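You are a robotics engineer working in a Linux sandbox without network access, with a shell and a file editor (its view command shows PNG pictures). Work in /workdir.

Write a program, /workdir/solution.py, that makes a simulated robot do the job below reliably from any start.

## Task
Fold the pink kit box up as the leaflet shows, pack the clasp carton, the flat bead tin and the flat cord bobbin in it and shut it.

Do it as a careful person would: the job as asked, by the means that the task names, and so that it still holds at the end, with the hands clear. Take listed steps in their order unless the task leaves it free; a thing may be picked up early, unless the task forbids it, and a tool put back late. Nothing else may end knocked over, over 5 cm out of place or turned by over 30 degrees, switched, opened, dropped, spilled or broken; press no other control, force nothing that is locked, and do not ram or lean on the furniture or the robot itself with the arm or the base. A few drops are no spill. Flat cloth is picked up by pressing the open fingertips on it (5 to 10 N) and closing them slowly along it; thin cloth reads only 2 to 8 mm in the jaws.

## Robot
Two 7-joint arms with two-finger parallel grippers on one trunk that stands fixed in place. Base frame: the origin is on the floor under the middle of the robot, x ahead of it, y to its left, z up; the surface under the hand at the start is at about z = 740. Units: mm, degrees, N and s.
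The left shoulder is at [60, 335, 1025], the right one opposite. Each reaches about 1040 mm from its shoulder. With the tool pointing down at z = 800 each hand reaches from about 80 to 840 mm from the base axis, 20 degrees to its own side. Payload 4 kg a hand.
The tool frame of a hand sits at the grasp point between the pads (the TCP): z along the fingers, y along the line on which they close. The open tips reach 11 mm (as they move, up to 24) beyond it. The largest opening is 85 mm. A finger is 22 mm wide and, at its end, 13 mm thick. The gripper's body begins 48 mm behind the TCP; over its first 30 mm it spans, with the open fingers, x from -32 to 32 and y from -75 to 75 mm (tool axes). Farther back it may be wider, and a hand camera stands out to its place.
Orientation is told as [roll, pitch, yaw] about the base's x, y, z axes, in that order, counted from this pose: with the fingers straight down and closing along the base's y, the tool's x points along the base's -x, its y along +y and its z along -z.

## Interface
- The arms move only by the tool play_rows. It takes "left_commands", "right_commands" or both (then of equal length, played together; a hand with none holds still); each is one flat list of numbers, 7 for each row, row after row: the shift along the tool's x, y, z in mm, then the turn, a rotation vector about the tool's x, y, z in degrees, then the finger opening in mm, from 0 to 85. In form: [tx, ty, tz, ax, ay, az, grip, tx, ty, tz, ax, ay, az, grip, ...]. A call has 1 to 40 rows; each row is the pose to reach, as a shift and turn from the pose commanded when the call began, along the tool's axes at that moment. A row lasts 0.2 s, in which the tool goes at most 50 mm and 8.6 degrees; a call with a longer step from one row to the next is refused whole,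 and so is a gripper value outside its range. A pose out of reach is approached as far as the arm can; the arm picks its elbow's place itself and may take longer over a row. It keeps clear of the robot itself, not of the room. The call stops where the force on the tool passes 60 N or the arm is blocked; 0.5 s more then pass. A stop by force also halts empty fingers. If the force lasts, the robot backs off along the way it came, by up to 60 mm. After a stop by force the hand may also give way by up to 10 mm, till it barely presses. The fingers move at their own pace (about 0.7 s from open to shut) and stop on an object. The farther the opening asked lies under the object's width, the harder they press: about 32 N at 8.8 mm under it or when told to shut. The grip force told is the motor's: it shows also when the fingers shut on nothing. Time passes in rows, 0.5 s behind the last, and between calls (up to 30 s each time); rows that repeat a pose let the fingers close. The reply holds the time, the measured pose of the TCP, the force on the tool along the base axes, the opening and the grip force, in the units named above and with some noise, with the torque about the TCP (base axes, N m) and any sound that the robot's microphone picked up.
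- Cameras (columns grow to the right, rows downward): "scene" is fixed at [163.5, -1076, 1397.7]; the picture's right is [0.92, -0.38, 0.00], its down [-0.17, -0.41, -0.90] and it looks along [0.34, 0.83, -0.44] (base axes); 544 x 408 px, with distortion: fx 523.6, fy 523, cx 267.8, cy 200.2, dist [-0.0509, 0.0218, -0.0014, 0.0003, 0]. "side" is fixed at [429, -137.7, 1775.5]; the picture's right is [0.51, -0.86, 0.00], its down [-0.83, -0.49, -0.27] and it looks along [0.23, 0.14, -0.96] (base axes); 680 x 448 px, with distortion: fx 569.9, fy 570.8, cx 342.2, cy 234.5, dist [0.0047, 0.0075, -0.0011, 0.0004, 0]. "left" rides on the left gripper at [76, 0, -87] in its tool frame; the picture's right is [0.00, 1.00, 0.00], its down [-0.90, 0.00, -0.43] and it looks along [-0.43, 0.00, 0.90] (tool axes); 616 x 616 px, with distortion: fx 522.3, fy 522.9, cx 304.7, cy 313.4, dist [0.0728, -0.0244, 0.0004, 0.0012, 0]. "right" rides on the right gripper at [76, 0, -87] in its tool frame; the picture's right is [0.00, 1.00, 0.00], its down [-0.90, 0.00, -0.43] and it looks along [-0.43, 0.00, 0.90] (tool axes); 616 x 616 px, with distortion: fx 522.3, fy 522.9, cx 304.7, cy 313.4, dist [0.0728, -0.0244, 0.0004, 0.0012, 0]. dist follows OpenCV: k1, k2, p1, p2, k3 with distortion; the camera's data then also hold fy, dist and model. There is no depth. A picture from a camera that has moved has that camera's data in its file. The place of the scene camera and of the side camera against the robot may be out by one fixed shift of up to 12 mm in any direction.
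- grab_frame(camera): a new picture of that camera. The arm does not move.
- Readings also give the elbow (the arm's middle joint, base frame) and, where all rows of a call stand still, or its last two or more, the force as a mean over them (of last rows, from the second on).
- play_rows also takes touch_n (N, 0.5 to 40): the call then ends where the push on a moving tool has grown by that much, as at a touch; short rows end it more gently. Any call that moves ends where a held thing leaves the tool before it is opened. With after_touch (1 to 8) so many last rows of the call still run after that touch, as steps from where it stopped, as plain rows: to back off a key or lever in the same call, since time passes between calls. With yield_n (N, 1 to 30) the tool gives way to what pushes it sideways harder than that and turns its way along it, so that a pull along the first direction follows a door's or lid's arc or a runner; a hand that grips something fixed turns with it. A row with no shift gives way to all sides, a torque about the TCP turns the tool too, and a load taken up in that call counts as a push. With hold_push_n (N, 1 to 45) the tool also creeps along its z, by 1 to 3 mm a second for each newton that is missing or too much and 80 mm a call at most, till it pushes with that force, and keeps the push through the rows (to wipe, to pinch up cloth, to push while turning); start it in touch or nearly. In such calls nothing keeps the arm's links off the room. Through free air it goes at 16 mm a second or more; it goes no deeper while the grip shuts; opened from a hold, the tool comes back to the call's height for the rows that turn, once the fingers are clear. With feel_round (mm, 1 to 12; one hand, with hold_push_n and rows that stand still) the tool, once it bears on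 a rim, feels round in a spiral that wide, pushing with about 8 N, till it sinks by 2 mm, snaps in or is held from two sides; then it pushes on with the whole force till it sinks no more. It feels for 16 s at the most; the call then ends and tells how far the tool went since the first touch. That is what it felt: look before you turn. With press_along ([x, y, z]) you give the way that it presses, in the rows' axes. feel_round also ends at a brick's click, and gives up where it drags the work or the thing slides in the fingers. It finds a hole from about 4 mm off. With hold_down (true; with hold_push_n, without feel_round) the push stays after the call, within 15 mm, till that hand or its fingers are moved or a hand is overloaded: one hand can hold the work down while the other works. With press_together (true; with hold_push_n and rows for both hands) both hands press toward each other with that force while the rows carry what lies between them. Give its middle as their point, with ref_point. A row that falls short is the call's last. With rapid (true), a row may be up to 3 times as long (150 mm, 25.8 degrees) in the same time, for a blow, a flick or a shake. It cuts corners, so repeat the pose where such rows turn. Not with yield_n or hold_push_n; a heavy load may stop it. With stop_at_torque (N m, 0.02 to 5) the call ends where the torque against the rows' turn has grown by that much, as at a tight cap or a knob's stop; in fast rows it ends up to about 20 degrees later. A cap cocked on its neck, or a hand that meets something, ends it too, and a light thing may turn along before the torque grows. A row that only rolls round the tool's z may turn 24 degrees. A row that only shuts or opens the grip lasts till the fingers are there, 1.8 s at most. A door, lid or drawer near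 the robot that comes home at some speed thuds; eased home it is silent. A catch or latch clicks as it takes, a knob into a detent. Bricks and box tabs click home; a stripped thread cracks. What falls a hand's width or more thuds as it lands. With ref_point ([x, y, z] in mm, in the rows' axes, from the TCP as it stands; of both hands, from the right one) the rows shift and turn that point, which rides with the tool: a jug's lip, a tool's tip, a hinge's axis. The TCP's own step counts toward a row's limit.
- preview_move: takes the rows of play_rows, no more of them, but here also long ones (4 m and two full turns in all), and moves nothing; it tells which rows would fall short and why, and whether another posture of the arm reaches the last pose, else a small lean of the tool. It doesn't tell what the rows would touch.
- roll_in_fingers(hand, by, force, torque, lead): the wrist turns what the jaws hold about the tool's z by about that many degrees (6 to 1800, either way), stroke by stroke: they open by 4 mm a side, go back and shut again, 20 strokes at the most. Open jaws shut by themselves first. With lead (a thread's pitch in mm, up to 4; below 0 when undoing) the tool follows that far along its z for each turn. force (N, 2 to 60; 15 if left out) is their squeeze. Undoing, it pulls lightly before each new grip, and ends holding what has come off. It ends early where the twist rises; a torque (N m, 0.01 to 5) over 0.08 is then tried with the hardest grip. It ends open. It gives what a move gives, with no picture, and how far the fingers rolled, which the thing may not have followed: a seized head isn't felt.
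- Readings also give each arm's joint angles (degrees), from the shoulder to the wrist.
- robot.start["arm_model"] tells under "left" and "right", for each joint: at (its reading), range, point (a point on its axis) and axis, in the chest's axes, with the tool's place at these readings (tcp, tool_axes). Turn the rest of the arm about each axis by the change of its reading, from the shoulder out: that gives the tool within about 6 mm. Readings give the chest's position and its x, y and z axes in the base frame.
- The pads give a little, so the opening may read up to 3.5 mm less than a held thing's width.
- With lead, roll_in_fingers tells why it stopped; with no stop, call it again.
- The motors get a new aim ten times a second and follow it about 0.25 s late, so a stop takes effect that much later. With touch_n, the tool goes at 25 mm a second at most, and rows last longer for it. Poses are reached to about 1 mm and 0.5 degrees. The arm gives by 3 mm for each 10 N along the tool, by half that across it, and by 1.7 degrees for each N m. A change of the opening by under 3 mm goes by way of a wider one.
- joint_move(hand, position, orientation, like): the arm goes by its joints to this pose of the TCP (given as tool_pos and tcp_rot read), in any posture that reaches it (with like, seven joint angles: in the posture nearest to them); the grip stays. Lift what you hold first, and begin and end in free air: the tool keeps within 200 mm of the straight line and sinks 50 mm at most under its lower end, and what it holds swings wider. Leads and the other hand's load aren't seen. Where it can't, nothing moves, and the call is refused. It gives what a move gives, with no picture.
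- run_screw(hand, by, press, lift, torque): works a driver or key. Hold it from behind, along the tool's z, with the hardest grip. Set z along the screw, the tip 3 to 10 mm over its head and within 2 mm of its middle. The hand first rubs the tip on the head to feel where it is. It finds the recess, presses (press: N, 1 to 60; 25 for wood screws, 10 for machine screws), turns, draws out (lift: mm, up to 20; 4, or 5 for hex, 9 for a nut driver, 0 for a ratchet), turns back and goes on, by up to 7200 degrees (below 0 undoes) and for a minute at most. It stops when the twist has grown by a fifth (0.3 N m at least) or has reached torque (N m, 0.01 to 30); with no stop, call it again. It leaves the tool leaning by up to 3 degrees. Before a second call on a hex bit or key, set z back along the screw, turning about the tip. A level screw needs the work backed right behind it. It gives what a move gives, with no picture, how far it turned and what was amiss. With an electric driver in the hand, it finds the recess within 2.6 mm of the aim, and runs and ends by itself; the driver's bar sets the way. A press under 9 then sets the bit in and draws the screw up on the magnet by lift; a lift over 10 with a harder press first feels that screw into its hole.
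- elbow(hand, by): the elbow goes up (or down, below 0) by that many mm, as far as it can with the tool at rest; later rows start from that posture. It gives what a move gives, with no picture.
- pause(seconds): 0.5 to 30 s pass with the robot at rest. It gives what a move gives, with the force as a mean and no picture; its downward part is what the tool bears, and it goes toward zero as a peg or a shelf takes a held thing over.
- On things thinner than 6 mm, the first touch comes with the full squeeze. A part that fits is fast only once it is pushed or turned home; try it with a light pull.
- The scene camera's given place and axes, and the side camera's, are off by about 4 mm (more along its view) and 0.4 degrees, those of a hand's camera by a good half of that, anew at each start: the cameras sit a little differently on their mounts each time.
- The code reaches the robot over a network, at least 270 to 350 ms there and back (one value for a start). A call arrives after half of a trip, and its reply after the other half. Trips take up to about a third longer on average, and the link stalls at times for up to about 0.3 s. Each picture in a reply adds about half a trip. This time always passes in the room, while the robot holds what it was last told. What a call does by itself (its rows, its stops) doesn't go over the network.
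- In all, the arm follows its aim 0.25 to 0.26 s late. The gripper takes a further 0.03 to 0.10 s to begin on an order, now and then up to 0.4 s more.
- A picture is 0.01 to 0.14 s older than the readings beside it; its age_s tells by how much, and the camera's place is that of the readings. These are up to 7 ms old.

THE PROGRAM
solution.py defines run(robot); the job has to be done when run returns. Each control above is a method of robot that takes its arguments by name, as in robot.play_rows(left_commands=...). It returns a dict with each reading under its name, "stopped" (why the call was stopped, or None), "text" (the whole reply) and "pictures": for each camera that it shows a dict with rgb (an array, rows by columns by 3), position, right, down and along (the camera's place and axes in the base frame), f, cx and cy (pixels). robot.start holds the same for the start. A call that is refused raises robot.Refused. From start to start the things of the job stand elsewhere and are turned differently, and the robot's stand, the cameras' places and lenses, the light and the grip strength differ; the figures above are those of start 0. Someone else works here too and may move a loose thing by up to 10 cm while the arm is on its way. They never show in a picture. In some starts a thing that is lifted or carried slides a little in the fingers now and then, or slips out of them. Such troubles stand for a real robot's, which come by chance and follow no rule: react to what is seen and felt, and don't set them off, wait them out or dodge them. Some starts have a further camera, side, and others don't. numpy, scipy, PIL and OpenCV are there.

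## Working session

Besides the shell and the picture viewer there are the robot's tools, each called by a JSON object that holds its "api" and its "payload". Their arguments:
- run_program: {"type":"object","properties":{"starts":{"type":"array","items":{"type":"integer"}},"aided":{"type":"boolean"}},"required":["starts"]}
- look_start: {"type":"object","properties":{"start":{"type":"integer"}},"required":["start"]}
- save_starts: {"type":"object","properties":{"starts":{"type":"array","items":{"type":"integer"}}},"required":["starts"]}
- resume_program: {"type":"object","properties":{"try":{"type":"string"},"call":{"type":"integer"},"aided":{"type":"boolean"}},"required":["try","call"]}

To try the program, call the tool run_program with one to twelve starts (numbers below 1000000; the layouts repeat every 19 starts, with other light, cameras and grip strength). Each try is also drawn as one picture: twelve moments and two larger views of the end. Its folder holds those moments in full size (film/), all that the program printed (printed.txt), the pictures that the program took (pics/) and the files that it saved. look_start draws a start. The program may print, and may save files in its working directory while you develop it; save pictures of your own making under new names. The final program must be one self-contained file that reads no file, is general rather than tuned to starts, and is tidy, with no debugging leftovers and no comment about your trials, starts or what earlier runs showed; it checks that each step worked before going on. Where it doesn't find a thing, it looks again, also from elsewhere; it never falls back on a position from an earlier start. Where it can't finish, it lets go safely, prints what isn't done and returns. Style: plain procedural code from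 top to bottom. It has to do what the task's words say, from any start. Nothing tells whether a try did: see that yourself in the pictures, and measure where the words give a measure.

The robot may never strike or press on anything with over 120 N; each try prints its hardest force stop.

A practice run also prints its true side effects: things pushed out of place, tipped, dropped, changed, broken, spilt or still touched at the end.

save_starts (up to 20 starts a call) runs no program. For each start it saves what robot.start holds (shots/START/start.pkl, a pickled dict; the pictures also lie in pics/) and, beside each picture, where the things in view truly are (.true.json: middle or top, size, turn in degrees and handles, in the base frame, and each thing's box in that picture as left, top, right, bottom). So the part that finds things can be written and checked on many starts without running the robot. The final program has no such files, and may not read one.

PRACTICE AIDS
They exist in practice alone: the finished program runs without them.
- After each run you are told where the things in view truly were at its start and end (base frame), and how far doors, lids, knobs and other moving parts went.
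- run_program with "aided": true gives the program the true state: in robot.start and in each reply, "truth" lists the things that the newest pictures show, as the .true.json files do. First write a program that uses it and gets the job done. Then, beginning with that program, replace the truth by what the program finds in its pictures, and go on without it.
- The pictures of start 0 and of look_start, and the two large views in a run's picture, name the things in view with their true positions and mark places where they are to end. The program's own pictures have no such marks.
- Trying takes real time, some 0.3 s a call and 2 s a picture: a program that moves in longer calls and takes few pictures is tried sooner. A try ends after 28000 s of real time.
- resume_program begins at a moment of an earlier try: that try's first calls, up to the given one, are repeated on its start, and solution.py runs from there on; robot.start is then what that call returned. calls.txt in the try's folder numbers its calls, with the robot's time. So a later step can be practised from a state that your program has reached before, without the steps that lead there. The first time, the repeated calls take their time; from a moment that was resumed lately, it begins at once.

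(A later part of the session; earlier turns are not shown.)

```bash
cd /workdir && cat src/3_look.py src/6_main.py
```

```text
# ---------------------------------------------------------------- looking

SURVEY = [pose(230, -100, 320, 0, 14, 270, 85), pose(140, 0, 380, 0, 0, 270, 85), pose(280, 70, 380, 0, 0, 270, 85)]
FROM_FRONT = pose(140, -50, 270, 0, 0, 270, 85)
FROM_ABOVE = pose(170, 0, 270, 0, 0, 0, 85)
FROM_ASIDE = pose(230, 0, 220, 45, 0, 180, 85)
FROM_CORNER = pose(190, -12, 295, 9, -17, 0, 85)
FROM_LOW = pose(250, 0, 150, 72, 0, 180, 85)
SECOND_SURVEY = [FROM_FRONT, pose(300, -60, 270, 0, 0, 270, 85), pose(330, 60, 270, 0, 0, 180, 85)]
INTO_BOX = pose(0, -45, 205, 0, 0, 270, 85)
OUT_OF_THE_WAY = pose(240, -20, 260, 0, 0, 270, 85)


def photograph(hand):
    shot = digest(hand, state['robot'].grab_frame(camera=hand)['pictures'][hand])
    shot_taken(hand)  #D
    return shot


def unwind(hand):
    """Turning the hand round near the shoulder winds the arm up by and by; this brings its posture back."""
    joints = reading(hand, 'joint angles')
    if abs(joints[0]) < 70 and -110 < joints[2] < 20:
        return
    q = pose(220, 0, 340, 0, 0, 135, 85)
    move({hand: [q]})
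    place, axes = to_base(hand, q)
    angles = Rotation.from_matrix(axes @ DOWN).as_euler('xyz', degrees=True)
    try:
        state['reply'] = state['robot'].joint_move(hand=hand, position=place.tolist(), orientation=angles.tolist(),
                                                   like=[0, 30, -45, 65, 20, 95, 0])
        note(state['reply'])
        joints_log('unwound')  #D
    except state['robot'].Refused as refusal:
        print('The arm keeps its posture:', refusal)
    state['aim', hand] = measured(hand)


def go_up_to(q, hands):
    """Lifts the hands clear, the outer one first, each to its own side, and takes them to a pose."""
    paths = {}
    for hand in sorted(hands, key=lambda hand: -state['pose', hand][0]):
        now = state['pose', hand].copy()
        way_across = [pose(170, -30, 240, 0, 0, *now[5:7])] if now[0] < min(100, q[0] - 50) else []
        if now[2] < 200 or way_across:
            now[2], now[3:5] = max(now[2], 200), now[3:5] / 2
            move({hand: [within_reach(hand, now), *way_across]})
        paths[hand] = [q, 2]
        if abs(now[5] - q[5]) > 100:
            # The cameras swing round, so the hands keep well apart.
            halfway = (state['pose', hand] + q[:7]) / 2
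            paths[hand].insert(0, [max(halfway[0], 210), *halfway[1:]])
    move(paths)


def stand_by():
    attempt(go_up_to, OUT_OF_THE_WAY, HANDS)
    for hand in HANDS:
        attempt(unwind, hand)


def view(q, hands=HANDS):
    """Takes the hands to a viewpoint, or as near to it as they get, and returns their pictures."""
    if not attempt(go_up_to, q, hands):
        for hand in hands:
            attempt(unwind, hand)
            attempt(go_up_to, q, [hand])
    for hand in hands:
        # The pose that the robot counts from is known only by adding up moves: pull it towards the readings.
        (place, axes), (real, real_axes) = state['aim', hand], measured(hand)
        state['aim', hand] = (place + real) / 2, turn(turn_vector(real_axes @ axes.T) / 2) @ axes
    joints_log()  #D
    return [photograph(hand) for hand in hands]


def survey(viewpoints):
    shots = [shot for q in viewpoints for shot in view(q)]
    stand_by()
    return shots


def take_box(box):
    state['box'] = box
    set_frame([box['x'], box['y']], box['yaw'])


def look(touched=()):
    """Finds where the box stands and how its creases are bent, from further viewpoints if need be."""
    shots = view(FROM_LOW) if 'lid' in touched else []
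    shots += view(FROM_ABOVE)
    for q in (FROM_FRONT, FROM_CORNER, SURVEY[1]):
        shots += view(q)
        box = judge_box(shots, state['box'], touched)
        box = compare(box, touched)  #D
        if box:
            take_box(box)
            stand_by()
            return
    raise Unfinished('the box could not be made out')


def find_items(names, shots):
    """Finds things anywhere on the table, with a second round of pictures if need be."""
    for name in names:
        found = spot(name, shots)
        if found is None:
            shots = shots + survey(SECOND_SURVEY)
            found = spot(name, shots)
        compare_item(name, found)  #D
        if found is None:
            raise Unfinished(f'the {name} was not found')
        state['item', name] = found


def achieve(creases, least, step, hand):
    """Does a step and looks, again and again, till these creases are bent by at least that angle."""
    for tries in range(TRIES + 1):
        if min(state['box'][name] for name in creases) >= least:
            return
        if tries < TRIES:
            attempt(step, hand)
            look(creases)
    raise Unfinished(f"the {' and the '.join(creases)} would not stay folded")


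# ---------------------------------------------------------------- the job

def begin(robot):
    state.clear()
    state.update(robot=robot,
                 reply=robot.start,  # the newest readings
                 holder=None,  # the hand that presses the card down
                 carrier=None,  # the hand that carries a thing
                 clicks=0,  # clicks heard lately
                 clicked=set(),  # the sides whose tabs have clicked home
                 settled={'tuck'},  # the creases that are not measured anew
                 packed=[])
    note(robot.start)
    draw_blank()
    for hand in HANDS:
        grip = np.clip(reading(hand, 'grip_width'), 0, 85)
        state['pose', hand] = pose(0, 0, 0, cam=135 + reading(hand, 'joint angles')[6], grip=grip)
        state['aim', hand] = measured(hand)
        state['mount', hand] = np.zeros(6)
        state['table colour', hand] = None
    set_frame([500, 0], -90)


def lay_out():
    """Finds everything, clears a place for the work and lays the flat box there."""
    shots = survey(SURVEY)
    flat = {'x': 500, 'y': 0, 'yaw': 0, **dict.fromkeys(CREASES, 0)}
    state['box'] = judge_blank(shots, flat, 264) or judge_blank(survey([FROM_FRONT, FROM_ABOVE]), flat, 360)
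    if not state['box']:
        raise Unfinished('the flat box was not found')
    edge, leaflet = free_depth(shots)
    find_items(ITEMS, shots)
    # The blank juts out over the table's edge or lies well behind it, or the finger that lifts it would catch there.
    x = np.clip(470, edge + 61, edge + 102) if edge > 330 else np.clip(leaflet - 310, edge + 140, 470)
    set_frame([x, 20], -90)
    log('frame', edge, leaflet, state['origin'])
    make_room()
    square_blank()


def lock_walls():
    """Rolls the side walls till each has clicked home and is seen to stay upright."""
    for tries in range(TRIES + 1):
        upright = {hand for hand in HANDS if state['box'][hand + ' outer wall'] > 78}
        state['clicked'] &= upright
        # A click may go unheard, so a wall that has been rolled twice and stays upright counts as locked.
        hands = [hand for hand in HANDS if hand not in (state['clicked'] if tries < 2 else upright)]
        if not hands:
            break
        if tries == TRIES:
            raise Unfinished('the side walls would not lock')
        attempt(roll_sides, hands)
        look([hand + ' wall top' for hand in hands])
    locked = {'outer wall': 90, 'wall top': 87, 'inner wall': 93, 'front ear': 90, 'back ear': 90}
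    for hand in HANDS:
        for part, angle in locked.items():
            state['box'][hand + ' ' + part] = angle
            state['settled'].add(hand + ' ' + part)


def fold_up():
    achieve(['front'], 76, raise_front, 'left')
    achieve(['back'], 32, lift_back, 'left')
    achieve(['back'], 76, crease_back, 'left')
    for hand in HANDS:
        ears = [hand + ' front ear', hand + ' back ear']
        achieve(ears, 70, fold_ears, hand)
        state['settled'].update(ears)
    for hand in HANDS[::-1]:
        achieve([hand + ' outer wall'], 35, raise_side, hand)
    lock_walls()


def shut():
    state['settled'].remove('tuck')
    achieve(['tuck'], 30, crease_tuck, 'right')
    for hand in HANDS[::-1]:
        achieve([hand + ' wing'], 80, fold_wing, hand)
        state['settled'].add(hand + ' wing')
    achieve(['lid'], 70, tuck_in, 'left')
    for _ in range(TRIES):
        pressed = attempt(press_square, 'left')
        look(['lid'])
        if pressed and state['box']['back'] + state['box']['lid'] > 174:
            return
    raise Unfinished('the lid would not stay down')


def run(robot):
    begin(robot)
    left_to_do = ['folding the box up', *[f'packing the {name}' for name in ITEMS], 'shutting the box']
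    try:
        lay_out()
        fold_up()
        left_to_do.pop(0)
        for name in ITEMS:
            pack_item(name)
            left_to_do.pop(0)
        shut()
        print('Done: the box is folded, packed and shut.')
    except (Blocked, Unfinished) as trouble:
        withdraw()
        print(f"Stopped, because {trouble}. Not done: {', '.join(left_to_do)}.")
    final_report()  #D
```

```bash
cd /workdir && cat src/2_vision.py
```

```text
# ---------------------------------------------------------------- pictures

def camera_pose(shot, mount=None):
    """Place and axes of a camera; mount is how it sits off its given place (a shift and a turn)."""
    mount = state['mount', shot['name']] if mount is None else mount
    return shot['position'] + shot['axes'] @ mount[:3], shot['axes'] @ turn(mount[3:])


def project(shot, points, mount=None):
    """Pixels of points in the base frame."""
    centre, axes = camera_pose(shot, mount)
    local = (points - centre) @ axes
    depth = np.maximum(local[..., 2], 1.0)
    x, y = np.clip(local[..., 0] / depth, -1, 1), np.clip(local[..., 1] / depth, -1, 1)
    k1, k2, p1, p2, k3 = shot['dist']
    r = x * x + y * y
    return np.stack([shot['f'] * (x * k + 2 * p1 * x * y + p2 * (r + 2 * x * x)) + shot['cx'],
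                     shot['fy'] * (y * k + p1 * (r + 2 * y * y) + 2 * p2 * x * y) + shot['cy']], -1)


def sample(image, pixels):
    flat = pixels.reshape(-1, 1, 2) if pixels.ndim < 3 else pixels
    return cv2.remap(image, flat.astype(np.float32), None, cv2.INTER_LINEAR).reshape(pixels.shape[:-1])


def ramp(value, low, high):
    return np.clip((value - low) / (high - low), 0, 1).astype(np.float32)


def digest(name, picture):
    """Adds maps of the colours that matter to a hand camera's picture, judged against the colour of the table."""
    shot = dict(picture, name=name, position=np.array(picture['position'], float))
    left, _, right = np.linalg.svd(np.array([picture['right'], picture['down'], picture['along']], float).T)
    shot['axes'] = left @ right
    rgb = cv2.GaussianBlur(np.asarray(picture['rgb'], np.float32), (0, 0), 0.7) + 6
    rows, columns = np.indices(rgb.shape[:2])
    fingers = (rows > shot['cy'] + 0.115 * shot['fy']) & (np.abs(columns - shot['cx']) > 0.28 * shot['f'])
    red, blue, light = np.log(rgb[..., 0] / rgb[..., 1]), np.log(rgb[..., 2] / rgb[..., 1]), np.log(rgb.mean(2))
    if state['table colour', name] is None:
        table = ~fingers & (light > np.percentile(light, 70) - 0.5)
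        table &= red < np.percentile(red[table], 30)
        state['table colour', name] = [np.median(x[table]) for x in (red, blue, light)]
    red, blue, light = [x - level for x, level in zip((red, blue, light), state['table colour', name])]
    seen = shot['seen'] = (~fingers).astype(np.float32)
    shot['redness'] = rgb[..., 1] * (np.exp(red) - 1.1)
    shot['pink'] = seen * ramp(red, 0.17, 0.31) * ramp(blue, -0.25, -0.12)
    shot['table'] = seen * ramp(np.hypot(red, blue), 0.1, 0.06) * (light > -0.8)
    shot['white'] = seen * ramp(np.hypot(red - 0.125, blue + 0.09), 0.1, 0.05) * (light > -0.7)
    shot['yellow'] = seen * ramp(blue, -0.3, -0.7)
    shot['blue'] = seen * ramp(blue - red, 0.3, 0.7) * (red < 0.1)
    return shot


def from_above(shot, colour, xs, ys, height):
    """A map of one colour over a level plane."""
    points = np.stack([*np.meshgrid(xs, ys, indexing='ij'), np.full((len(xs), len(ys)), TABLE + height)], -1)
    return sample(shot[colour], project(shot, points))


def free_depth(shots):
    """The x of the table's front edge and of the foot of the leaflet."""
    xs, ys = np.arange(150.0, 1100, 3), np.arange(-420.0, 421, 6)
    seen, table, pink, white = [sum(from_above(shot, colour, xs, ys, 0) for shot in shots)
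                                for colour in ('seen', 'table', 'pink', 'white')]
    front = xs[np.argmax(table.sum(1) > 0.4 * (seen - pink).sum(1) + 10)]
    middle = np.abs(ys) < 130
    paper = (white[:, middle].sum(1) > 0.4 * seen[:, middle].sum(1) + 3) & (xs > front + 300)
    return front, xs[np.argmax(paper)] if paper.any() else xs[-1]


# ---------------------------------------------------------------- seeing the three things

def pattern(name, yaw):
    """Weights that pick out the top of a thing: its coloured band, less what lies inside and outside that band."""
    x, y = np.meshgrid(np.arange(-40.0, 41), np.arange(-40.0, 41), indexing='ij')
    if name == CARTON:
        along, across = x * cos(yaw) + y * sin(yaw), y * cos(yaw) - x * sin(yaw)
        beyond = np.maximum(np.abs(along) - WIDTH[name] / 2, np.abs(across) - CARTON_BREADTH / 2)
    else:
        beyond = np.hypot(x, y) - WIDTH[name] / 2
    band, outside = {CARTON: (4.5, -0.4), TIN: (4, -0.4), BOBBIN: (16.5, -1)}[name]
    weights = 0
    for weight, start, end in ((1, -band, 0), (-0.4, -band - 8, -band), (outside, 0, 5)):
        zone = np.clip(np.minimum(beyond - start, end - beyond) + 0.5, 0, 1)
        weights += weight * zone / zone.sum()
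    return weights.astype(np.float32)


def spot(name, shots, near=None, reach=170, height=16):
    """[x, y, yaw] of a thing in the base frame, or None."""
    xs, ys = np.arange(200.0, 1000), np.arange(-620.0, 621)
    if near is not None:
        xs, ys = [np.arange(c - reach, c + reach) for c in near[:2]]
    best, found = 0.3, None
    for shot in shots:
        top = from_above(shot, COLOUR[name], xs, ys, height)
        if top.sum() < 200:
            continue
        for yaw in range(0, 180 if name == CARTON else 1, 6 if near is None else 3):
            response = cv2.filter2D(top, -1, pattern(name, yaw), borderType=cv2.BORDER_CONSTANT)
            _, score, _, (j, i) = cv2.minMaxLoc(response)
            if score > best:
                best, found = score, np.array([xs[i], ys[j], yaw])
    state['score'] = best  #D
    return found


# ---------------------------------------------------------------- seeing the box
# A box is a dict of its x, y and yaw and of the angle by which each panel is bent at its crease.

def mirrored(half):
    return half + [(-u, v) for u, v in half[::-1]]


def list_panels():
    """name: (parent, a point of its crease, the way it points from there, outline), all in the flat blank."""
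    front = [(4, -113), (10, -119), (10, -122.3), (90, -122.3), (90, -54)]
    tuck = [(78, 228), (78, 268), (75, 279), (67, 287), (56, 290)]
    ear = [(90, 56), (136, 56), (139, 60), (139, 105), (116, 119), (90, 120.5)]
    tabs = [(235, 17), (237.5, 19), (237.5, 36), (235, 38), (235, 47.8), (169, 50.8)]
    wing = [(82, 124.5), (104, 131.8), (120, 143), (132, 155), (142, 169), (142, 199), (82, 221.5)]
    panels = {'base': (None, (0, 0), (0, 1), mirrored([(93, -54), (93, 54)])),
              'front': ('base', (0, -54), (0, -1), mirrored(front)),
              'back': ('base', (0, 54), (0, 1), mirrored([(90, 54), (90, 123)])),
              'lid': ('back', (0, 123), (0, 1), mirrored([(82, 123), (82, 228)])),
              'tuck': ('lid', (0, 228), (0, 1), mirrored(tuck))}
    for hand, s in SIDE.items():
        for name, parent, crease, outline in (
                ('front ear', 'front', 90, [(u, -v) for u, v in ear]),
                ('back ear', 'back', 90, ear),
                ('outer wall', 'base', 93, [(93, -55), (162.5, -55), (162.5, 55), (93, 55)]),
                ('wall top', hand + ' outer wall', 162.5, [(162.5, -51), (169, -51), (169, 51), (162.5, 51)]),
                ('inner wall', hand + ' wall top', 169, [(u, -v) for u, v in tabs[::-1]] + tabs),
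                ('wing', 'lid', 82, wing)):
            panels[hand + ' ' + name] = (parent, (s * crease, 0), (s, 0), [(s * u, v) for u, v in outline])
    return panels


PANELS = list_panels()
CREASES = list(PANELS)[1:]


def panel_at(points):
    """Number (from 1) of the panel at these points of the flat blank, 0 beside it."""
    cells = np.clip(np.rint((points[..., :2] + 300) * 4), 0, 2399).astype(int)
    return state['sheet'][cells[..., 1], cells[..., 0]]


def draw_blank():
    """Lays out points along the outlines of the panels and over their faces."""
    state['sheet'] = np.zeros((2400, 2400), np.uint8)
    rows = []
    for number, (_, _, _, outline) in enumerate(PANELS.values()):
        corners = np.array(outline, np.float32)
        cv2.fillPoly(state['sheet'], [np.rint((corners + 300) * 4).astype(np.int32)], number + 1)
        sense = np.sign(cv2.contourArea(corners, True))
        for a, b in zip(corners, np.roll(corners, -1, 0)):
            length = np.linalg.norm(b - a)
            count = int(length / 6)
            outward = sense * (b - a)[::-1] * [1, -1] / length
            rows += [[number, *(a + (b - a) * (i + 0.5) / count), *outward] for i in range(count)]
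    panels, points, outward = np.split(np.array(rows), [1, 3], 1)
    state['outline'] = panels[:, 0].astype(int), points, outward, panel_at(points + 0.6 * outward) == 0
    grid = np.mgrid[-230:231:23, -115:290:22].reshape(2, -1).T
    grid = grid[panel_at(grid) > 0]
    state['faces'] = panel_at(grid) - 1, grid


def placings(box):
    """For each panel the 4 x 4 matrix that takes it from the flat blank to the base frame."""
    out = {}
    for name, (parent, (u, v), (du, dv), _) in PANELS.items():
        matrix = np.eye(4)
        if parent:
            matrix[:3, :3] = turn([dv * box[name], -du * box[name], 0])
            matrix[:3, 3] = [u, v, 1.5] - matrix[:3, :3] @ [u, v, 1.5]
            matrix = out[parent] @ matrix
        else:
            matrix[:3, :3], matrix[:3, 3] = turn([0, 0, box['yaw']]), [box['x'], box['y'], TABLE]
        out[name] = matrix
    return np.array(list(out.values()))


def placed(matrices, panels, points):
    return np.einsum('nij,nj->ni', matrices[panels, :3, :3], points) + matrices[panels, :3, 3]


def first_hit(matrices, centre, targets):
    """How far along the rays from centre to the targets (1 at the target) the nearest card lies."""
    eye = np.einsum('pji,pj->pi', matrices[:, :3, :3], centre - matrices[:, :3, 3])
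    rays = (targets - centre) @ matrices[:, :3, :3]
    along = (3.0 * (eye[:, 2] > 1.5) - eye[:, 2])[:, None] / (rays[..., 2] + 1e-9)
    hit = panel_at(eye[:, None] + rays * along[..., None]) == np.arange(1, len(matrices) + 1)[:, None]
    return np.where(hit & (along > 0), along, np.inf).min(0)


def visible_edges(shot, box):
    """The points of the outline at which pink should end in a picture: panel, point on it, pixel and way out."""
    panels, flat, outward, cut = state['outline']
    matrices, centre = placings(box), camera_pose(shot)[0]
    above = np.einsum('pi,pi->p', matrices[:, :3, 2], centre - matrices[:, :3, 3])[panels] > 1.5
    local = np.column_stack([flat, 3.0 * above])
    points = placed(matrices, panels, local)
    out = np.einsum('nij,nj->ni', matrices[panels, :3, :2], outward)
    across = matrices[panels, :3, 2] * np.where(above, -3.0, 3.0)[:, None]
    along = np.cross(out, across)
    neighbours = np.array([points, points - 4 * out, points + 2 * along, points + across])
    pixels, inner, ahead, behind = project(shot, neighbours)
    normal = (ahead - pixels)[:, ::-1] * [1, -1]
    length = np.linalg.norm(normal, axis=1) + 1e-9
    normal /= length[:, None]
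    width = np.sum((pixels - inner) * normal, 1)
    normal *= np.sign(width)[:, None]
    aside = np.cross(points - centre, along)
    aside *= (np.sign(np.sum(aside * out, 1)) / (np.linalg.norm(aside, axis=1) + 1e-9))[:, None]
    front, beside = first_hit(matrices, centre, np.vstack([points - 1.5 * aside, points + 2 * aside])).reshape(2, -1)
    pale_rim = cut & (np.sum((behind - pixels) * normal, 1) > 2) & (beside > 1)
    use = (np.abs(width) > 1) & (length > 2) & (np.abs(front - 1) < 0.03) & (pale_rim | np.isinf(beside))
    for offset in (5, -5):
        use &= sample(shot['seen'], pixels + offset * normal) > 0.99
    return panels[use], local[use], pixels[use], normal[use]


def match_edges(shot, box, span):
    """Seeks the borders of pink up to span pixels from where they should be; the offset is NaN where there is none."""
    panels, local, pixels, normal = visible_edges(shot, box)
    if not len(panels):
        return panels, local, pixels, normal, np.zeros(0)
    steps = np.arange(-span - 2, span + 2.1, 0.5)
    lines = pixels[:, None] + steps[:, None] * normal[:, None]
    pink, redness, seen = [sample(shot[colour], lines) for colour in ('pink', 'redness', 'seen')]
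    fall = redness[:, 2:-6] - redness[:, 6:-2]
    good = (pink[:, :-8] > 0.6) & (np.minimum(pink[:, 6:-2], pink[:, 8:]) < 0.5) & (fall > 3) & (seen[:, 8:] > 0.99)
    merit = good * fall / (1 + (steps[4:-4] / span) ** 2 * 2)
    offset = np.where(good.any(1), steps[4:-4][merit.argmax(1)], np.nan)
    return panels, local, pixels + np.nan_to_num(offset)[:, None] * normal, normal, offset


def agreement(shots, box, span):
    """Scores how well the pictures show this box: points for borders found, minus points for borders missed."""
    offsets = np.concatenate([match_edges(shot, box, span)[4] for shot in shots])
    return np.nan_to_num(1 - np.abs(offsets) / span, nan=-0.7)


def misses(values, names, box, shots, matches):
    """By how many pixels the borders miss their matches with these values for the names and for the mounts."""
    matrices = placings({**box, **dict(zip(names, values))})
    mounts = dict(zip(HANDS, values[len(names):].reshape(-1, 6)))
    parts = []
    for shot, (panels, local, pixels, normal, _) in zip(shots, matches):
        expected = project(shot, placed(matrices, panels, local), mounts.get(shot['name']))
        parts.append(np.sum((expected - pixels) * normal, 1))
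    return np.concatenate(parts)


def fit_box(shots, box, creases, spans, mounts=False):
    """Moves the box, these creases and, if asked, the cameras' mounts till its borders lie on those in the pictures."""
    names = ['x', 'y', 'yaw', *creases]
    slack = np.array([30, 30, 10] + [2] * len(creases) + [1.5, 1.5, 1.5, 0.15, 0.15, 0.15] * 2 * mounts)
    for span in spans:
        matches = [match_edges(shot, box, span) for shot in shots]
        problem = names, box, shots, [[part[~np.isnan(match[4])] for part in match] for match in matches]
        values = np.array([box[name] for name in names] + [x for hand in HANDS if mounts for x in state['mount', hand]])
        prior = np.where(np.arange(len(values)) < len(names), values, 0)
        slopes = np.array([misses(values + step, *problem) - misses(values - step, *problem)
                           for step in 0.05 * np.eye(len(values))]).T / 0.1
        for _ in range(4):
            miss = misses(values, *problem)
            weighted = slopes.T / (1 + (miss / (0.25 * span)) ** 2)
            gradient = weighted @ miss + (values - prior) / slack ** 2
            values = values - np.linalg.solve(weighted @ slopes + np.diag(slack ** -2.0), gradient)
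        box = {**box, **dict(zip(names, values))}
        for hand, mount in zip(HANDS, values[len(names):].reshape(-1, 6)):
            state['mount', hand] = mount
    return box


def seek_box(shots, box, reach, swing):
    """Shifts and turns the box as a whole to where its faces cover the most pink."""
    panels, grid = state['faces']
    grid = np.column_stack([grid, np.full(len(grid), 1.5)])
    points = placed(placings({**box, 'x': 0, 'y': 0, 'yaw': 0}), panels, grid)
    for step, angle in ((24, 8), (8, 2.5)):
        shifts = np.mgrid[-reach:reach + 1:step, -reach:reach + 1:step, 0:1].reshape(3, -1).T + [box['x'], box['y'], 0]
        soft = [[cv2.GaussianBlur(shot[colour], (0, 0), step / 3) for shot in shots] for colour in ('pink', 'seen')]
        best = -np.inf, box
        for yaw in box['yaw'] + np.arange(-swing, swing + 1, angle):
            pixels = [project(shot, shifts[:, None] + points @ turn([0, 0, yaw]).T) for shot in shots]
            pink, seen = [sum(sample(image, p) for image, p in zip(images, pixels)) for images in soft]
            score = ((pink - 0.4 * seen) / np.maximum(seen, 1)).sum(1)
            if score.max() > best[0]:
                x, y, _ = shifts[score.argmax()]
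                best = score.max(), {**box, 'x': x, 'y': y, 'yaw': yaw}
        box, reach, swing = best[1], step, angle
    return box


def likely_bends(name):
    """The ways in which a crease, with those that go with it, may stand after it has been worked."""
    if 'wall top' in name:
        names = [name.replace('wall top', part) for part in ('outer wall', 'wall top', 'inner wall')]
        curls = (0, 17), (20, 40), (48, 45), (48, 62), (25, 80)
        bends = [(outer, *curl) for outer in range(40, 91, 5) for curl in curls] + [(90, 88, 92)]
        return [dict(zip(names, bend)) for bend in bends]
    if name == 'lid':
        return [{'lid': lid, 'tuck': tuck} for lid in range(1, 97, 5) for tuck in (10, 50, 90)]
    return [{name: angle} for angle in (range(-15, 88, 3) if name in ('front', 'back') else range(-15, 115, 5))]


def judge_box(shots, box, touched):
    """The box as the pictures show it, or None; touched names the creases that may have changed much."""
    for _ in range(3):
        box = fit_box(shots, box, [], (12, 6))
        for name in touched:
            options = [box] + [{**box, **bend} for bend in likely_bends(name)]
            box = max(options, key=lambda option: agreement(shots, option, 6).sum())
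        box = fit_box(shots, box, [name for name in CREASES if name not in state['settled']], (10, 6, 4, 3))
        box.update({name: min(box[name], most) for name, most in (('front', 92), ('back', 92), ('lid', 97))})
        score = agreement(shots, box, 4)
        state['score'] = score  #D
        if len(score) > 60 and score.mean() > 0.5:
            return box
        box = seek_box(shots, box, 120, 40)
    return None


def judge_blank(shots, box, reach):
    """The flat box as the pictures show it, up to reach from the given one, or None."""
    box = fit_box(shots, seek_box(shots, box, reach, 180), [], (14, 7, 4))
    score = agreement(shots, box, 6)
    state['score'] = score  #D
    compare(box, ['blank'])  #D
    return box if len(score) > 60 and score.mean() > 0.3 else None
```

```bash
cd /workdir && cat src/5_items.py src/dbg.py; cat r.sh; ls
```

```text
# ---------------------------------------------------------------- picking and placing

def at_item(u, v, height, cam, lean, width, grip, rows=1):
    """The pose that holds a thing of this width with its bottom at that height."""
    back = tip_length(width) - tip_length(grip)
    u, v = u + back * sin(lean) * cos(cam), v + back * sin(lean) * sin(cam)
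    w = height + 2.6 + 11 * abs(sin(lean)) + back * cos(lean)
    return pose(u, v, w, lean * cos(cam), lean * sin(cam), cam, grip, rows)


def item_at(name):
    return in_frame(*state['item', name])


def hand_for(name):
    return 'right' if item_at(name)[0] > 0 else 'left'


def grasp_plan(name, hand, lengthwise):
    """Place, side of the camera, lean and the width between the fingers for gripping a thing."""
    u, v, yaw = item_at(name) * [SIDE[hand], 1, 1]
    cam, lean, width, way = 270, 12, WIDTH[name], 1
    if name == CARTON:
        cam, lean = (SIDE[hand] * (yaw + 90) - 90) % 180 + 90, 0
        if not lengthwise and 135 < cam < 225:
            cam, width = cam % 180 + 90, CARTON_BREADTH
        way = 1 if cam > 180 else -1
    while abs(lean) < 30 and not all(in_reach(hand, at_item(u, v, h, cam, lean, width, 80)) for h in (0, 80)):
        lean += 3 * way
    return u, v, cam, lean, width


def holding(hand, width):
    return abs(reading(hand, 'grip_width') - width + 1) < 5 and reading(hand, 'gripper_force') > 8


def pick(name, hand, lengthwise):
    """Looks at a thing from close above, grips it and returns how it is held."""
    u, v, cam, lean, width = grasp_plan(name, hand, lengthwise)
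    move({hand: [ready(cam, 80)]})
    for _ in range(6):
        move({hand: [at_item(u, v, 80, cam, lean, width, 80), 2]})
        found = spot(name, [photograph(hand)], state['item', name])
        compare_item(name, found)  #D
        if found is None:
            raise Blocked(f'the {name} is no longer where it was')
        state['item', name], before = found, (u, v, cam)
        u, v, cam, lean, width = grasp_plan(name, hand, lengthwise)
        if np.hypot(u - before[0], v - before[1]) > 25 or abs(cam - before[2]) > 30:
            continue
        high, low, around = [at_item(u, v, height, cam, lean, width, width + 24) for height in (80, 24, 0)]
        move({hand: [high, low, 1]})
        if move({hand: [around]}, step=8, touch_n=8):
            move({hand: [at_item(u, v, 0, cam, lean, width, width - 10), 3]})
            st('grip %.0f' % reading(hand, 'gripper_force'), hand)
            if holding(hand, width):
                state['carrier'] = hand
                return u, v, cam, lean, width
            move({hand: [shifted(around, w=2), 3]})
        move({hand: [shifted(low, w=16)]})
    raise Blocked(f'the {name} could not be gripped')


def carry(hand, width, path):
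    move({hand: path + [1]}, step=30)
    st('carried', hand)
    if not holding(hand, width):
        raise Blocked('the thing slipped out of the fingers')


def set_down(hand, u, v, floor, cam, lean, width, gap):
    """Lowers the thing till it rests, opens the fingers by gap and draws them up past it; returns its height."""
    move({hand: [at_item(u, v, floor - 3, cam, lean, width, width - 10, 3)]}, touch_n=4)
    st('set', hand)
    state['carrier'] = None
    height = max(floor, where(hand)[2] - at_item(u, v, 0, cam, lean, width, width)[2]) + 0.5
    free = at_item(u, v, height, cam, lean, width, width + gap)
    move({hand: [free, 3, shifted(free, w=11), shifted(free, w=22)]})
    return height


def park(name, hand, place):
    """Carries a thing, low over the table, to a place beside the work."""
    u, v, cam, lean, width = pick(name, hand, False)
    end = 180 if width == CARTON_BREADTH else cam
    points = (u, v, 26, cam), (*place, 26, end), (*place, 8, end)
    carry(hand, width, [at_item(*point, lean, width, width - 10) for point in points])
    set_down(hand, *place, 0, end, lean, width, 24)
    move({hand: [at_item(*place, 80, end, lean, width, 80), 1]})


def pack(name, hand):
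    """Puts a thing in the box: the carton crosswise at the front, the round ones side by side behind it."""
    u, v, cam, lean, width = pick(name, hand, True)
    taken = [item_at(other)[0] * SIDE[hand] for other in state['packed'] if other != CARTON]
    slant, place, entry = 0, (0, -27), -27
    if name != CARTON:
        slant, place, entry = 12, (-17 if taken and taken[0] > 0 else 17, 24), 10
    lifted = [at_item(u, v, height, cam, lean, width, width - 10) for height in (30, 50)]
    across = [at_item(*point, 270, slant, width, width - 10)
              for point in ((260, -10, 60), (200, -10, 92), (place[0], entry, 92), (*place, 28), (*place, 7))]
    carry(hand, width, lifted + across[:3])
    move({hand: across[3:]}, touch_n=4)
    st('in box', hand)
    u, v = np.array(place) + state['pose', hand][:2] - across[4][:2]
    height = set_down(hand, u, v, 3, 270, slant, width, 10)
    if name != CARTON and not taken and height < 8:
        # The hand is too wide to set it down in the corner, so the shut fingers shove it there.
        move({hand: [pose(10, v - 3, 36, 0, -12, 270, width + 10), pose(-22, v, 34, 0, -12), 2,
                     pose(-22, v, 9, 0, -12), 1]})
        move({hand: [pose(19, v, 9, 0, -12)]}, touch_n=8)
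        st('shoved', hand)
        move({hand: [pose(12, v, 12, 0, -12), pose(10, v, 40, 0, -12)]})
    q = state['pose', hand]
    move({hand: [pose(q[0], entry - slant / 3, 100, 0, -slant, 270, q[6]), INTO_BOX]})


def in_box(name):
    u, v, _ = item_at(name)
    return abs(u) < 75 and abs(v) < 45


def pack_item(name):
    """Packs a thing and looks for it in the box, till it is seen there."""
    for _ in range(TRIES + 2):
        hand = hand_for(name)
        attempt(pack, name, hand)
        found = spot(name, view(INTO_BOX, [hand]), state['origin'], 110, 19)
        compare_item(name, found)  #D
        look()
        if found is not None:
            state['item', name] = found
        if not in_box(name):
            find_items([name], survey(SURVEY))
        if in_box(name):
            state['packed'].append(name)
            return
    raise Unfinished(f'the {name} could not be packed')


# ---------------------------------------------------------------- making room and laying the blank square

# Areas in the frame of the box, each as half its width and its ends along v.
WORK_AREAS = (300, -60, 60), (265, -175, 175), (185, 0, 310)
BLANK_AREAS = (238, -55, 55), (142, -123, 205), (84, 0, 290)


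def distance_to(u, v, areas):
    return min(np.hypot(max(abs(u) - half, 0), max(near - v, v - far, 0)) for half, near, far in areas)


def blank_at():
    return in_frame(*[state['box'][name] for name in ('x', 'y', 'yaw')])


def room_at(point):
    """How far a point lies from where the hands will work and from where the blank will slide and swing."""
    room, blank = distance_to(*point, WORK_AREAS), blank_at()
    for t in np.linspace(0, 2, 41):
        u, v = turn([0, 0, -blank[2] * min(2 - t, 1)])[:2, :2] @ (point - blank[:2] * max(1 - t, 0))
        room = min(room, distance_to(u, v, BLANK_AREAS))
    return room


def well_placed(name):
    """Whether a thing lies out of the way and within easy reach."""
    lean = grasp_plan(name, hand_for(name), True)[3]
    return room_at(item_at(name)[:2]) > 47 and lean == (0 if name == CARTON else 12)


def parking_place(name, hand):
    others = [item_at(other)[:2] for other in ITEMS if other != name]
    places = np.mgrid[250:451:10, 20:261:10].reshape(2, -1).T
    for u, v in sorted(places, key=lambda place: np.hypot(place[0] - 330, place[1] - 130)):
        point = np.array([SIDE[hand] * u, v])
        free = all(np.linalg.norm(point - other) > 100 for other in others) and room_at(point) > 58
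        if free and in_reach(hand, at_item(u, v + 15, 80, 270, 0, 50, 80)):
            return u, v
    raise Unfinished(f'there is no room for the {name} beside the box')


def make_room():
    """Moves the things that lie in the way of the folding, or far off, to places beside it."""
    for name in ITEMS:
        for _ in range(TRIES):
            if well_placed(name):
                break
            hand = hand_for(name)
            attempt(park, name, hand, parking_place(name, hand))
            found = spot(name, [photograph(hand)], measured(hand)[0])
            compare_item(name, found)  #D
            if found is None:
                find_items([name], survey(SURVEY))
            else:
                state['item', name] = found


def drag(blank):
    """Presses on the far side wall, slides the blank to the middle of the frame and swings it towards square."""
    wall = blank[2] + (180 if blank[2] < 0 else 0)
    hand = 'right' if blank[0] + 128 * cos(wall) > 0 else 'left'
    first = 90 + SIDE[hand] * (wall - 90)
    swing = -SIDE[hand] * np.clip(blank[2], -52, 52)
    # The card creeps under the fingertips, so they turn further than it has to.
    spin = 1.55 * swing
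    cam = first + (180 if max(first, first + spin) < 100 else 0)
    centre = blank[:2] * [SIDE[hand], 1]
    start = pose(*(centre + [128 * cos(first), 128 * sin(first)]), 3, 0, 0, cam, 78)
    move({hand: [shifted(start, w=100)], OTHER[hand]: [shifted(OUT_OF_THE_WAY, u=110)]})
    hold(hand, start, 16, above=30)
    pressed = np.append(state['pose', hand] - start[:7], 0)
    beyond = -centre * min(0.3, 0.04 + 5 / max(np.hypot(*centre), 1))
    arc = []
    for t in np.linspace(0, 1, int(abs(spin) / 3) + 2):
        u, v = beyond + [128 * cos(first + t * swing), 128 * sin(first + t * swing)]
        arc.append(pose(u, v, 3, 0, 0, cam + t * spin, 78) + pressed)
    move({hand: arc + [1]}, step=12)
    st('dragged', hand)
    let_go(hand, 100)


def square_blank():
    """Slides the blank to the frame and turns it so that its lid points away from the robot."""
    for _ in range(10):
        shots = view(FROM_FRONT)
        centred = {**state['box'], 'x': state['origin'][0], 'y': state['origin'][1]}
        box = judge_blank(shots, centred, 192) or judge_blank(shots + survey(SURVEY), state['box'], 264)
        if not box:
            raise Unfinished('the flat box could not be made out')
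        state['box'] = box
        log('blank', blank_at())
        if all(np.abs(blank_at()) < [20, 8, 3.5]):
            # Seen from three sides, the flat blank also tells how the cameras sit on their mounts.
            take_box(box)
            shots += view(FROM_ASIDE) + view(FROM_ABOVE)
            take_box(fit_box(shots, fit_box(shots, box, [], (8, 4)), [], (8, 4, 3), mounts=True))
            state['score'] = agreement(shots, state['box'], 4)  #D
            compare(state['box'], ['calib'])  #D
            stand_by()
            return
        attempt(drag, blank_at())
    raise Unfinished('the flat box could not be laid square')


import json, builtins
S = state
np.set_printoptions(precision=1, suppress=True, linewidth=200)
_LOG = open('log.txt', 'w')
T = {'truth': {}, 'now': [], 'calls': -1, 'shots': []}
RESCUE = False
def log(*a):
    _LOG.write(' '.join(str(x) for x in a) + '\n'); _LOG.flush()
def print(*a):
    log('PRINT', *a); builtins.print(*a)
def note(r):
    T['calls'] += 1
    if r.get('truth'):
        for x in r['truth']: T['truth'][x['name']] = x
        T['now'] = r['truth']
    for l in r.get('text', '').split('\n'):
        if any(k in l for k in ('reach', 'leant', 'sound', 'heard', 'click', 'clear', 'stopped')) and 'as much as was asked' not in l: log('    !!', 'left tool' if 'left the tool' in l else l[:200])
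    return r
class Spy:
    def __init__(s, robot): s.r = robot; s.Refused = robot.Refused; s.start = robot.start; s.play_rows = robot.play_rows; s.joint_move = getattr(robot, 'joint_move', None)
    def grab_frame(s, camera): return note(s.r.grab_frame(camera=camera))
def shot_taken(hand): T['shots'].append('%03d_%s' % (T['calls'], hand))
def inv(p): return S['axes'].T @ (np.asarray(p, float) - S['origin'])
def ab(n): return ''.join(w[0] for w in n.split()) if n != 'lid' else 'lid'
def angles():
    cur = {ab(x['name'][13:]): x['now'] for x in T['now'] if 'now' in x}
    old = T.setdefault('shown', {})
    s = ' '.join(f"{k}={v:.0f}" for k, v in sorted(cur.items()) if abs(v - old.get(k, 0)) > 1.5)
    old.update({k: v for k, v in cur.items() if abs(v - old.get(k, 0)) > 1.5})
    b = [x for x in T['now'] if x['name'] == 'pink kit box']
    return s + (f" box {inv(b[0]['centre']).round().astype(int)} {b[0]['yaw']-S['yaw']:.0f} t{b[0]['tilt']}" if b else '')
def st(tag='', *hands):
    r = S['reply']
    log(' ', tag, f"#{T['calls']} t{r['time']:.0f}", *[f"| {h[0]} {where(h)[:3]} F{force(h).round().astype(int)}" + (f" g{r[h+'_grip_width']}" if r[h+'_grip_width']>0.5 else '') for h in hands or HANDS], '|', angles())
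def dump(tag, **more):
    with open('looks.jsonl', 'a') as f:
        f.write(json.dumps({'tag': tag, 'shots': T['shots'], 'truth': T['truth'], 'frame': [*S['origin'], S['yaw']], 'before': S.get('box'), 'fast': list(S['settled']), 'lens': {h: list(S['mount', h]) for h in HANDS},
                            'colour': {h: [float(x) for x in S['table colour', h] or []] for h in HANDS}, **more}, default=float) + '\n')
    T['shots'] = []
TN = {'front': 'front wall', 'back': 'back wall', 'tuck': 'tuck flap', 'left wing': 'left lid wing', 'right wing': 'right lid wing'}
def true_box():
    b = T['truth']['pink kit box']
    return {'x': b['centre'][0], 'y': b['centre'][1], 'yaw': b['yaw'], **{n: T['truth'].get('pink kit box ' + TN.get(n, n), {'now': 0})['now'] for n in CREASES}}
def compare(box, touched):
    dump('look', touched=list(touched), box=box)
    head = f"LOOK {'/'.join(ab(n) if ' ' in n else n for n in touched)} #{T['calls']} t{S['reply']['time']:.0f} n{len(S['score'])} s{np.mean(S['score']):.2f}"
    if not T['truth']:
        log(head, box and (np.array([box['x'], box['y'], box['yaw']]), *[f'{ab(n)}={box[n]:.0f}' for n in CREASES if n in touched]))
        return box
    t = true_box()
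    if not box:
        log(head, 'NONE'); return t if RESCUE else box
    e = np.array([box['x'] - t['x'], box['y'] - t['y'], (box['yaw'] - t['yaw'] + 180) % 360 - 180])
    bad = [n for n in CREASES if abs(box[n] - t[n]) > 6 and 'top' not in n and 'inner' not in n and not ('ear' in n and t[n] < 0) and not (t['lid'] > 80 and n != 'lid')]
    log(head, np.array([t['x'], t['y'], t['yaw']]).round(), 'err', e, *[f'{ab(n)}={box[n]:.0f}/{t[n]:.0f}' for n in CREASES if n in touched or n in bad or (n == 'back' and 'lid' in touched)], 'MISMATCH' * bool(bad or np.abs(e).max() > 3))
    return t if RESCUE and (bad or np.abs(e).max() > 3) else box
def compare_item(name, found):
    dump('item', name=name, found=None if found is None else list(found))
    t = T['truth'].get(name)
    log('ITEM', name.split()[-1], f"#{T['calls']} s{S['score']:.2f}", None if found is None else in_frame(*found).round(),
        *([] if not t else ['true', in_frame(*t['centre'][:2], t['yaw']).round(), 'z', round(t['centre'][2] - TABLE), 'tilt', t.get('tilt')]))
def final_report():
    log('END', f"#{T['calls']} t{S['reply']['time']:.0f}", *([f'{ab(n)}={v:.0f}' for n, v in true_box().items()] if T['truth'] else []))
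_run = run
def run(robot): _run(Spy(robot))
def joints_log(tag=''): log('   J', tag, *[f"{h[0]} {np.array(reading(h,'joint angles')).round().astype(int)}" for h in HANDS])
cd /workdir; date; n=${1:-$(ls runs|tail -1|cut -c1-3)}; for d in runs/${n}_*; do echo "== $d lifts $(grep -c lift1 $d/log.txt) locks $(grep -c '  lock' $d/log.txt) drags $(grep -c dragged $d/log.txt) looks $(grep -c ^LOOK $d/log.txt) unw $(grep -c unwound $d/log.txt)"; grep -E "^(PRINT|END|    !!)|MISMATCH|NONE" $d/log.txt | grep -vE "left tool|click, click|LOOK blank|Done:" | sed 's/, approached as far as the arm can//; s/(1 is at the shoulder)//' | cut -c1-170 | head -${2:-12}; done
b.sh
dev
l.sh
mk.py
pics
r.sh
runs
shots
solution.py
src
src_old
start0
sum.py
```

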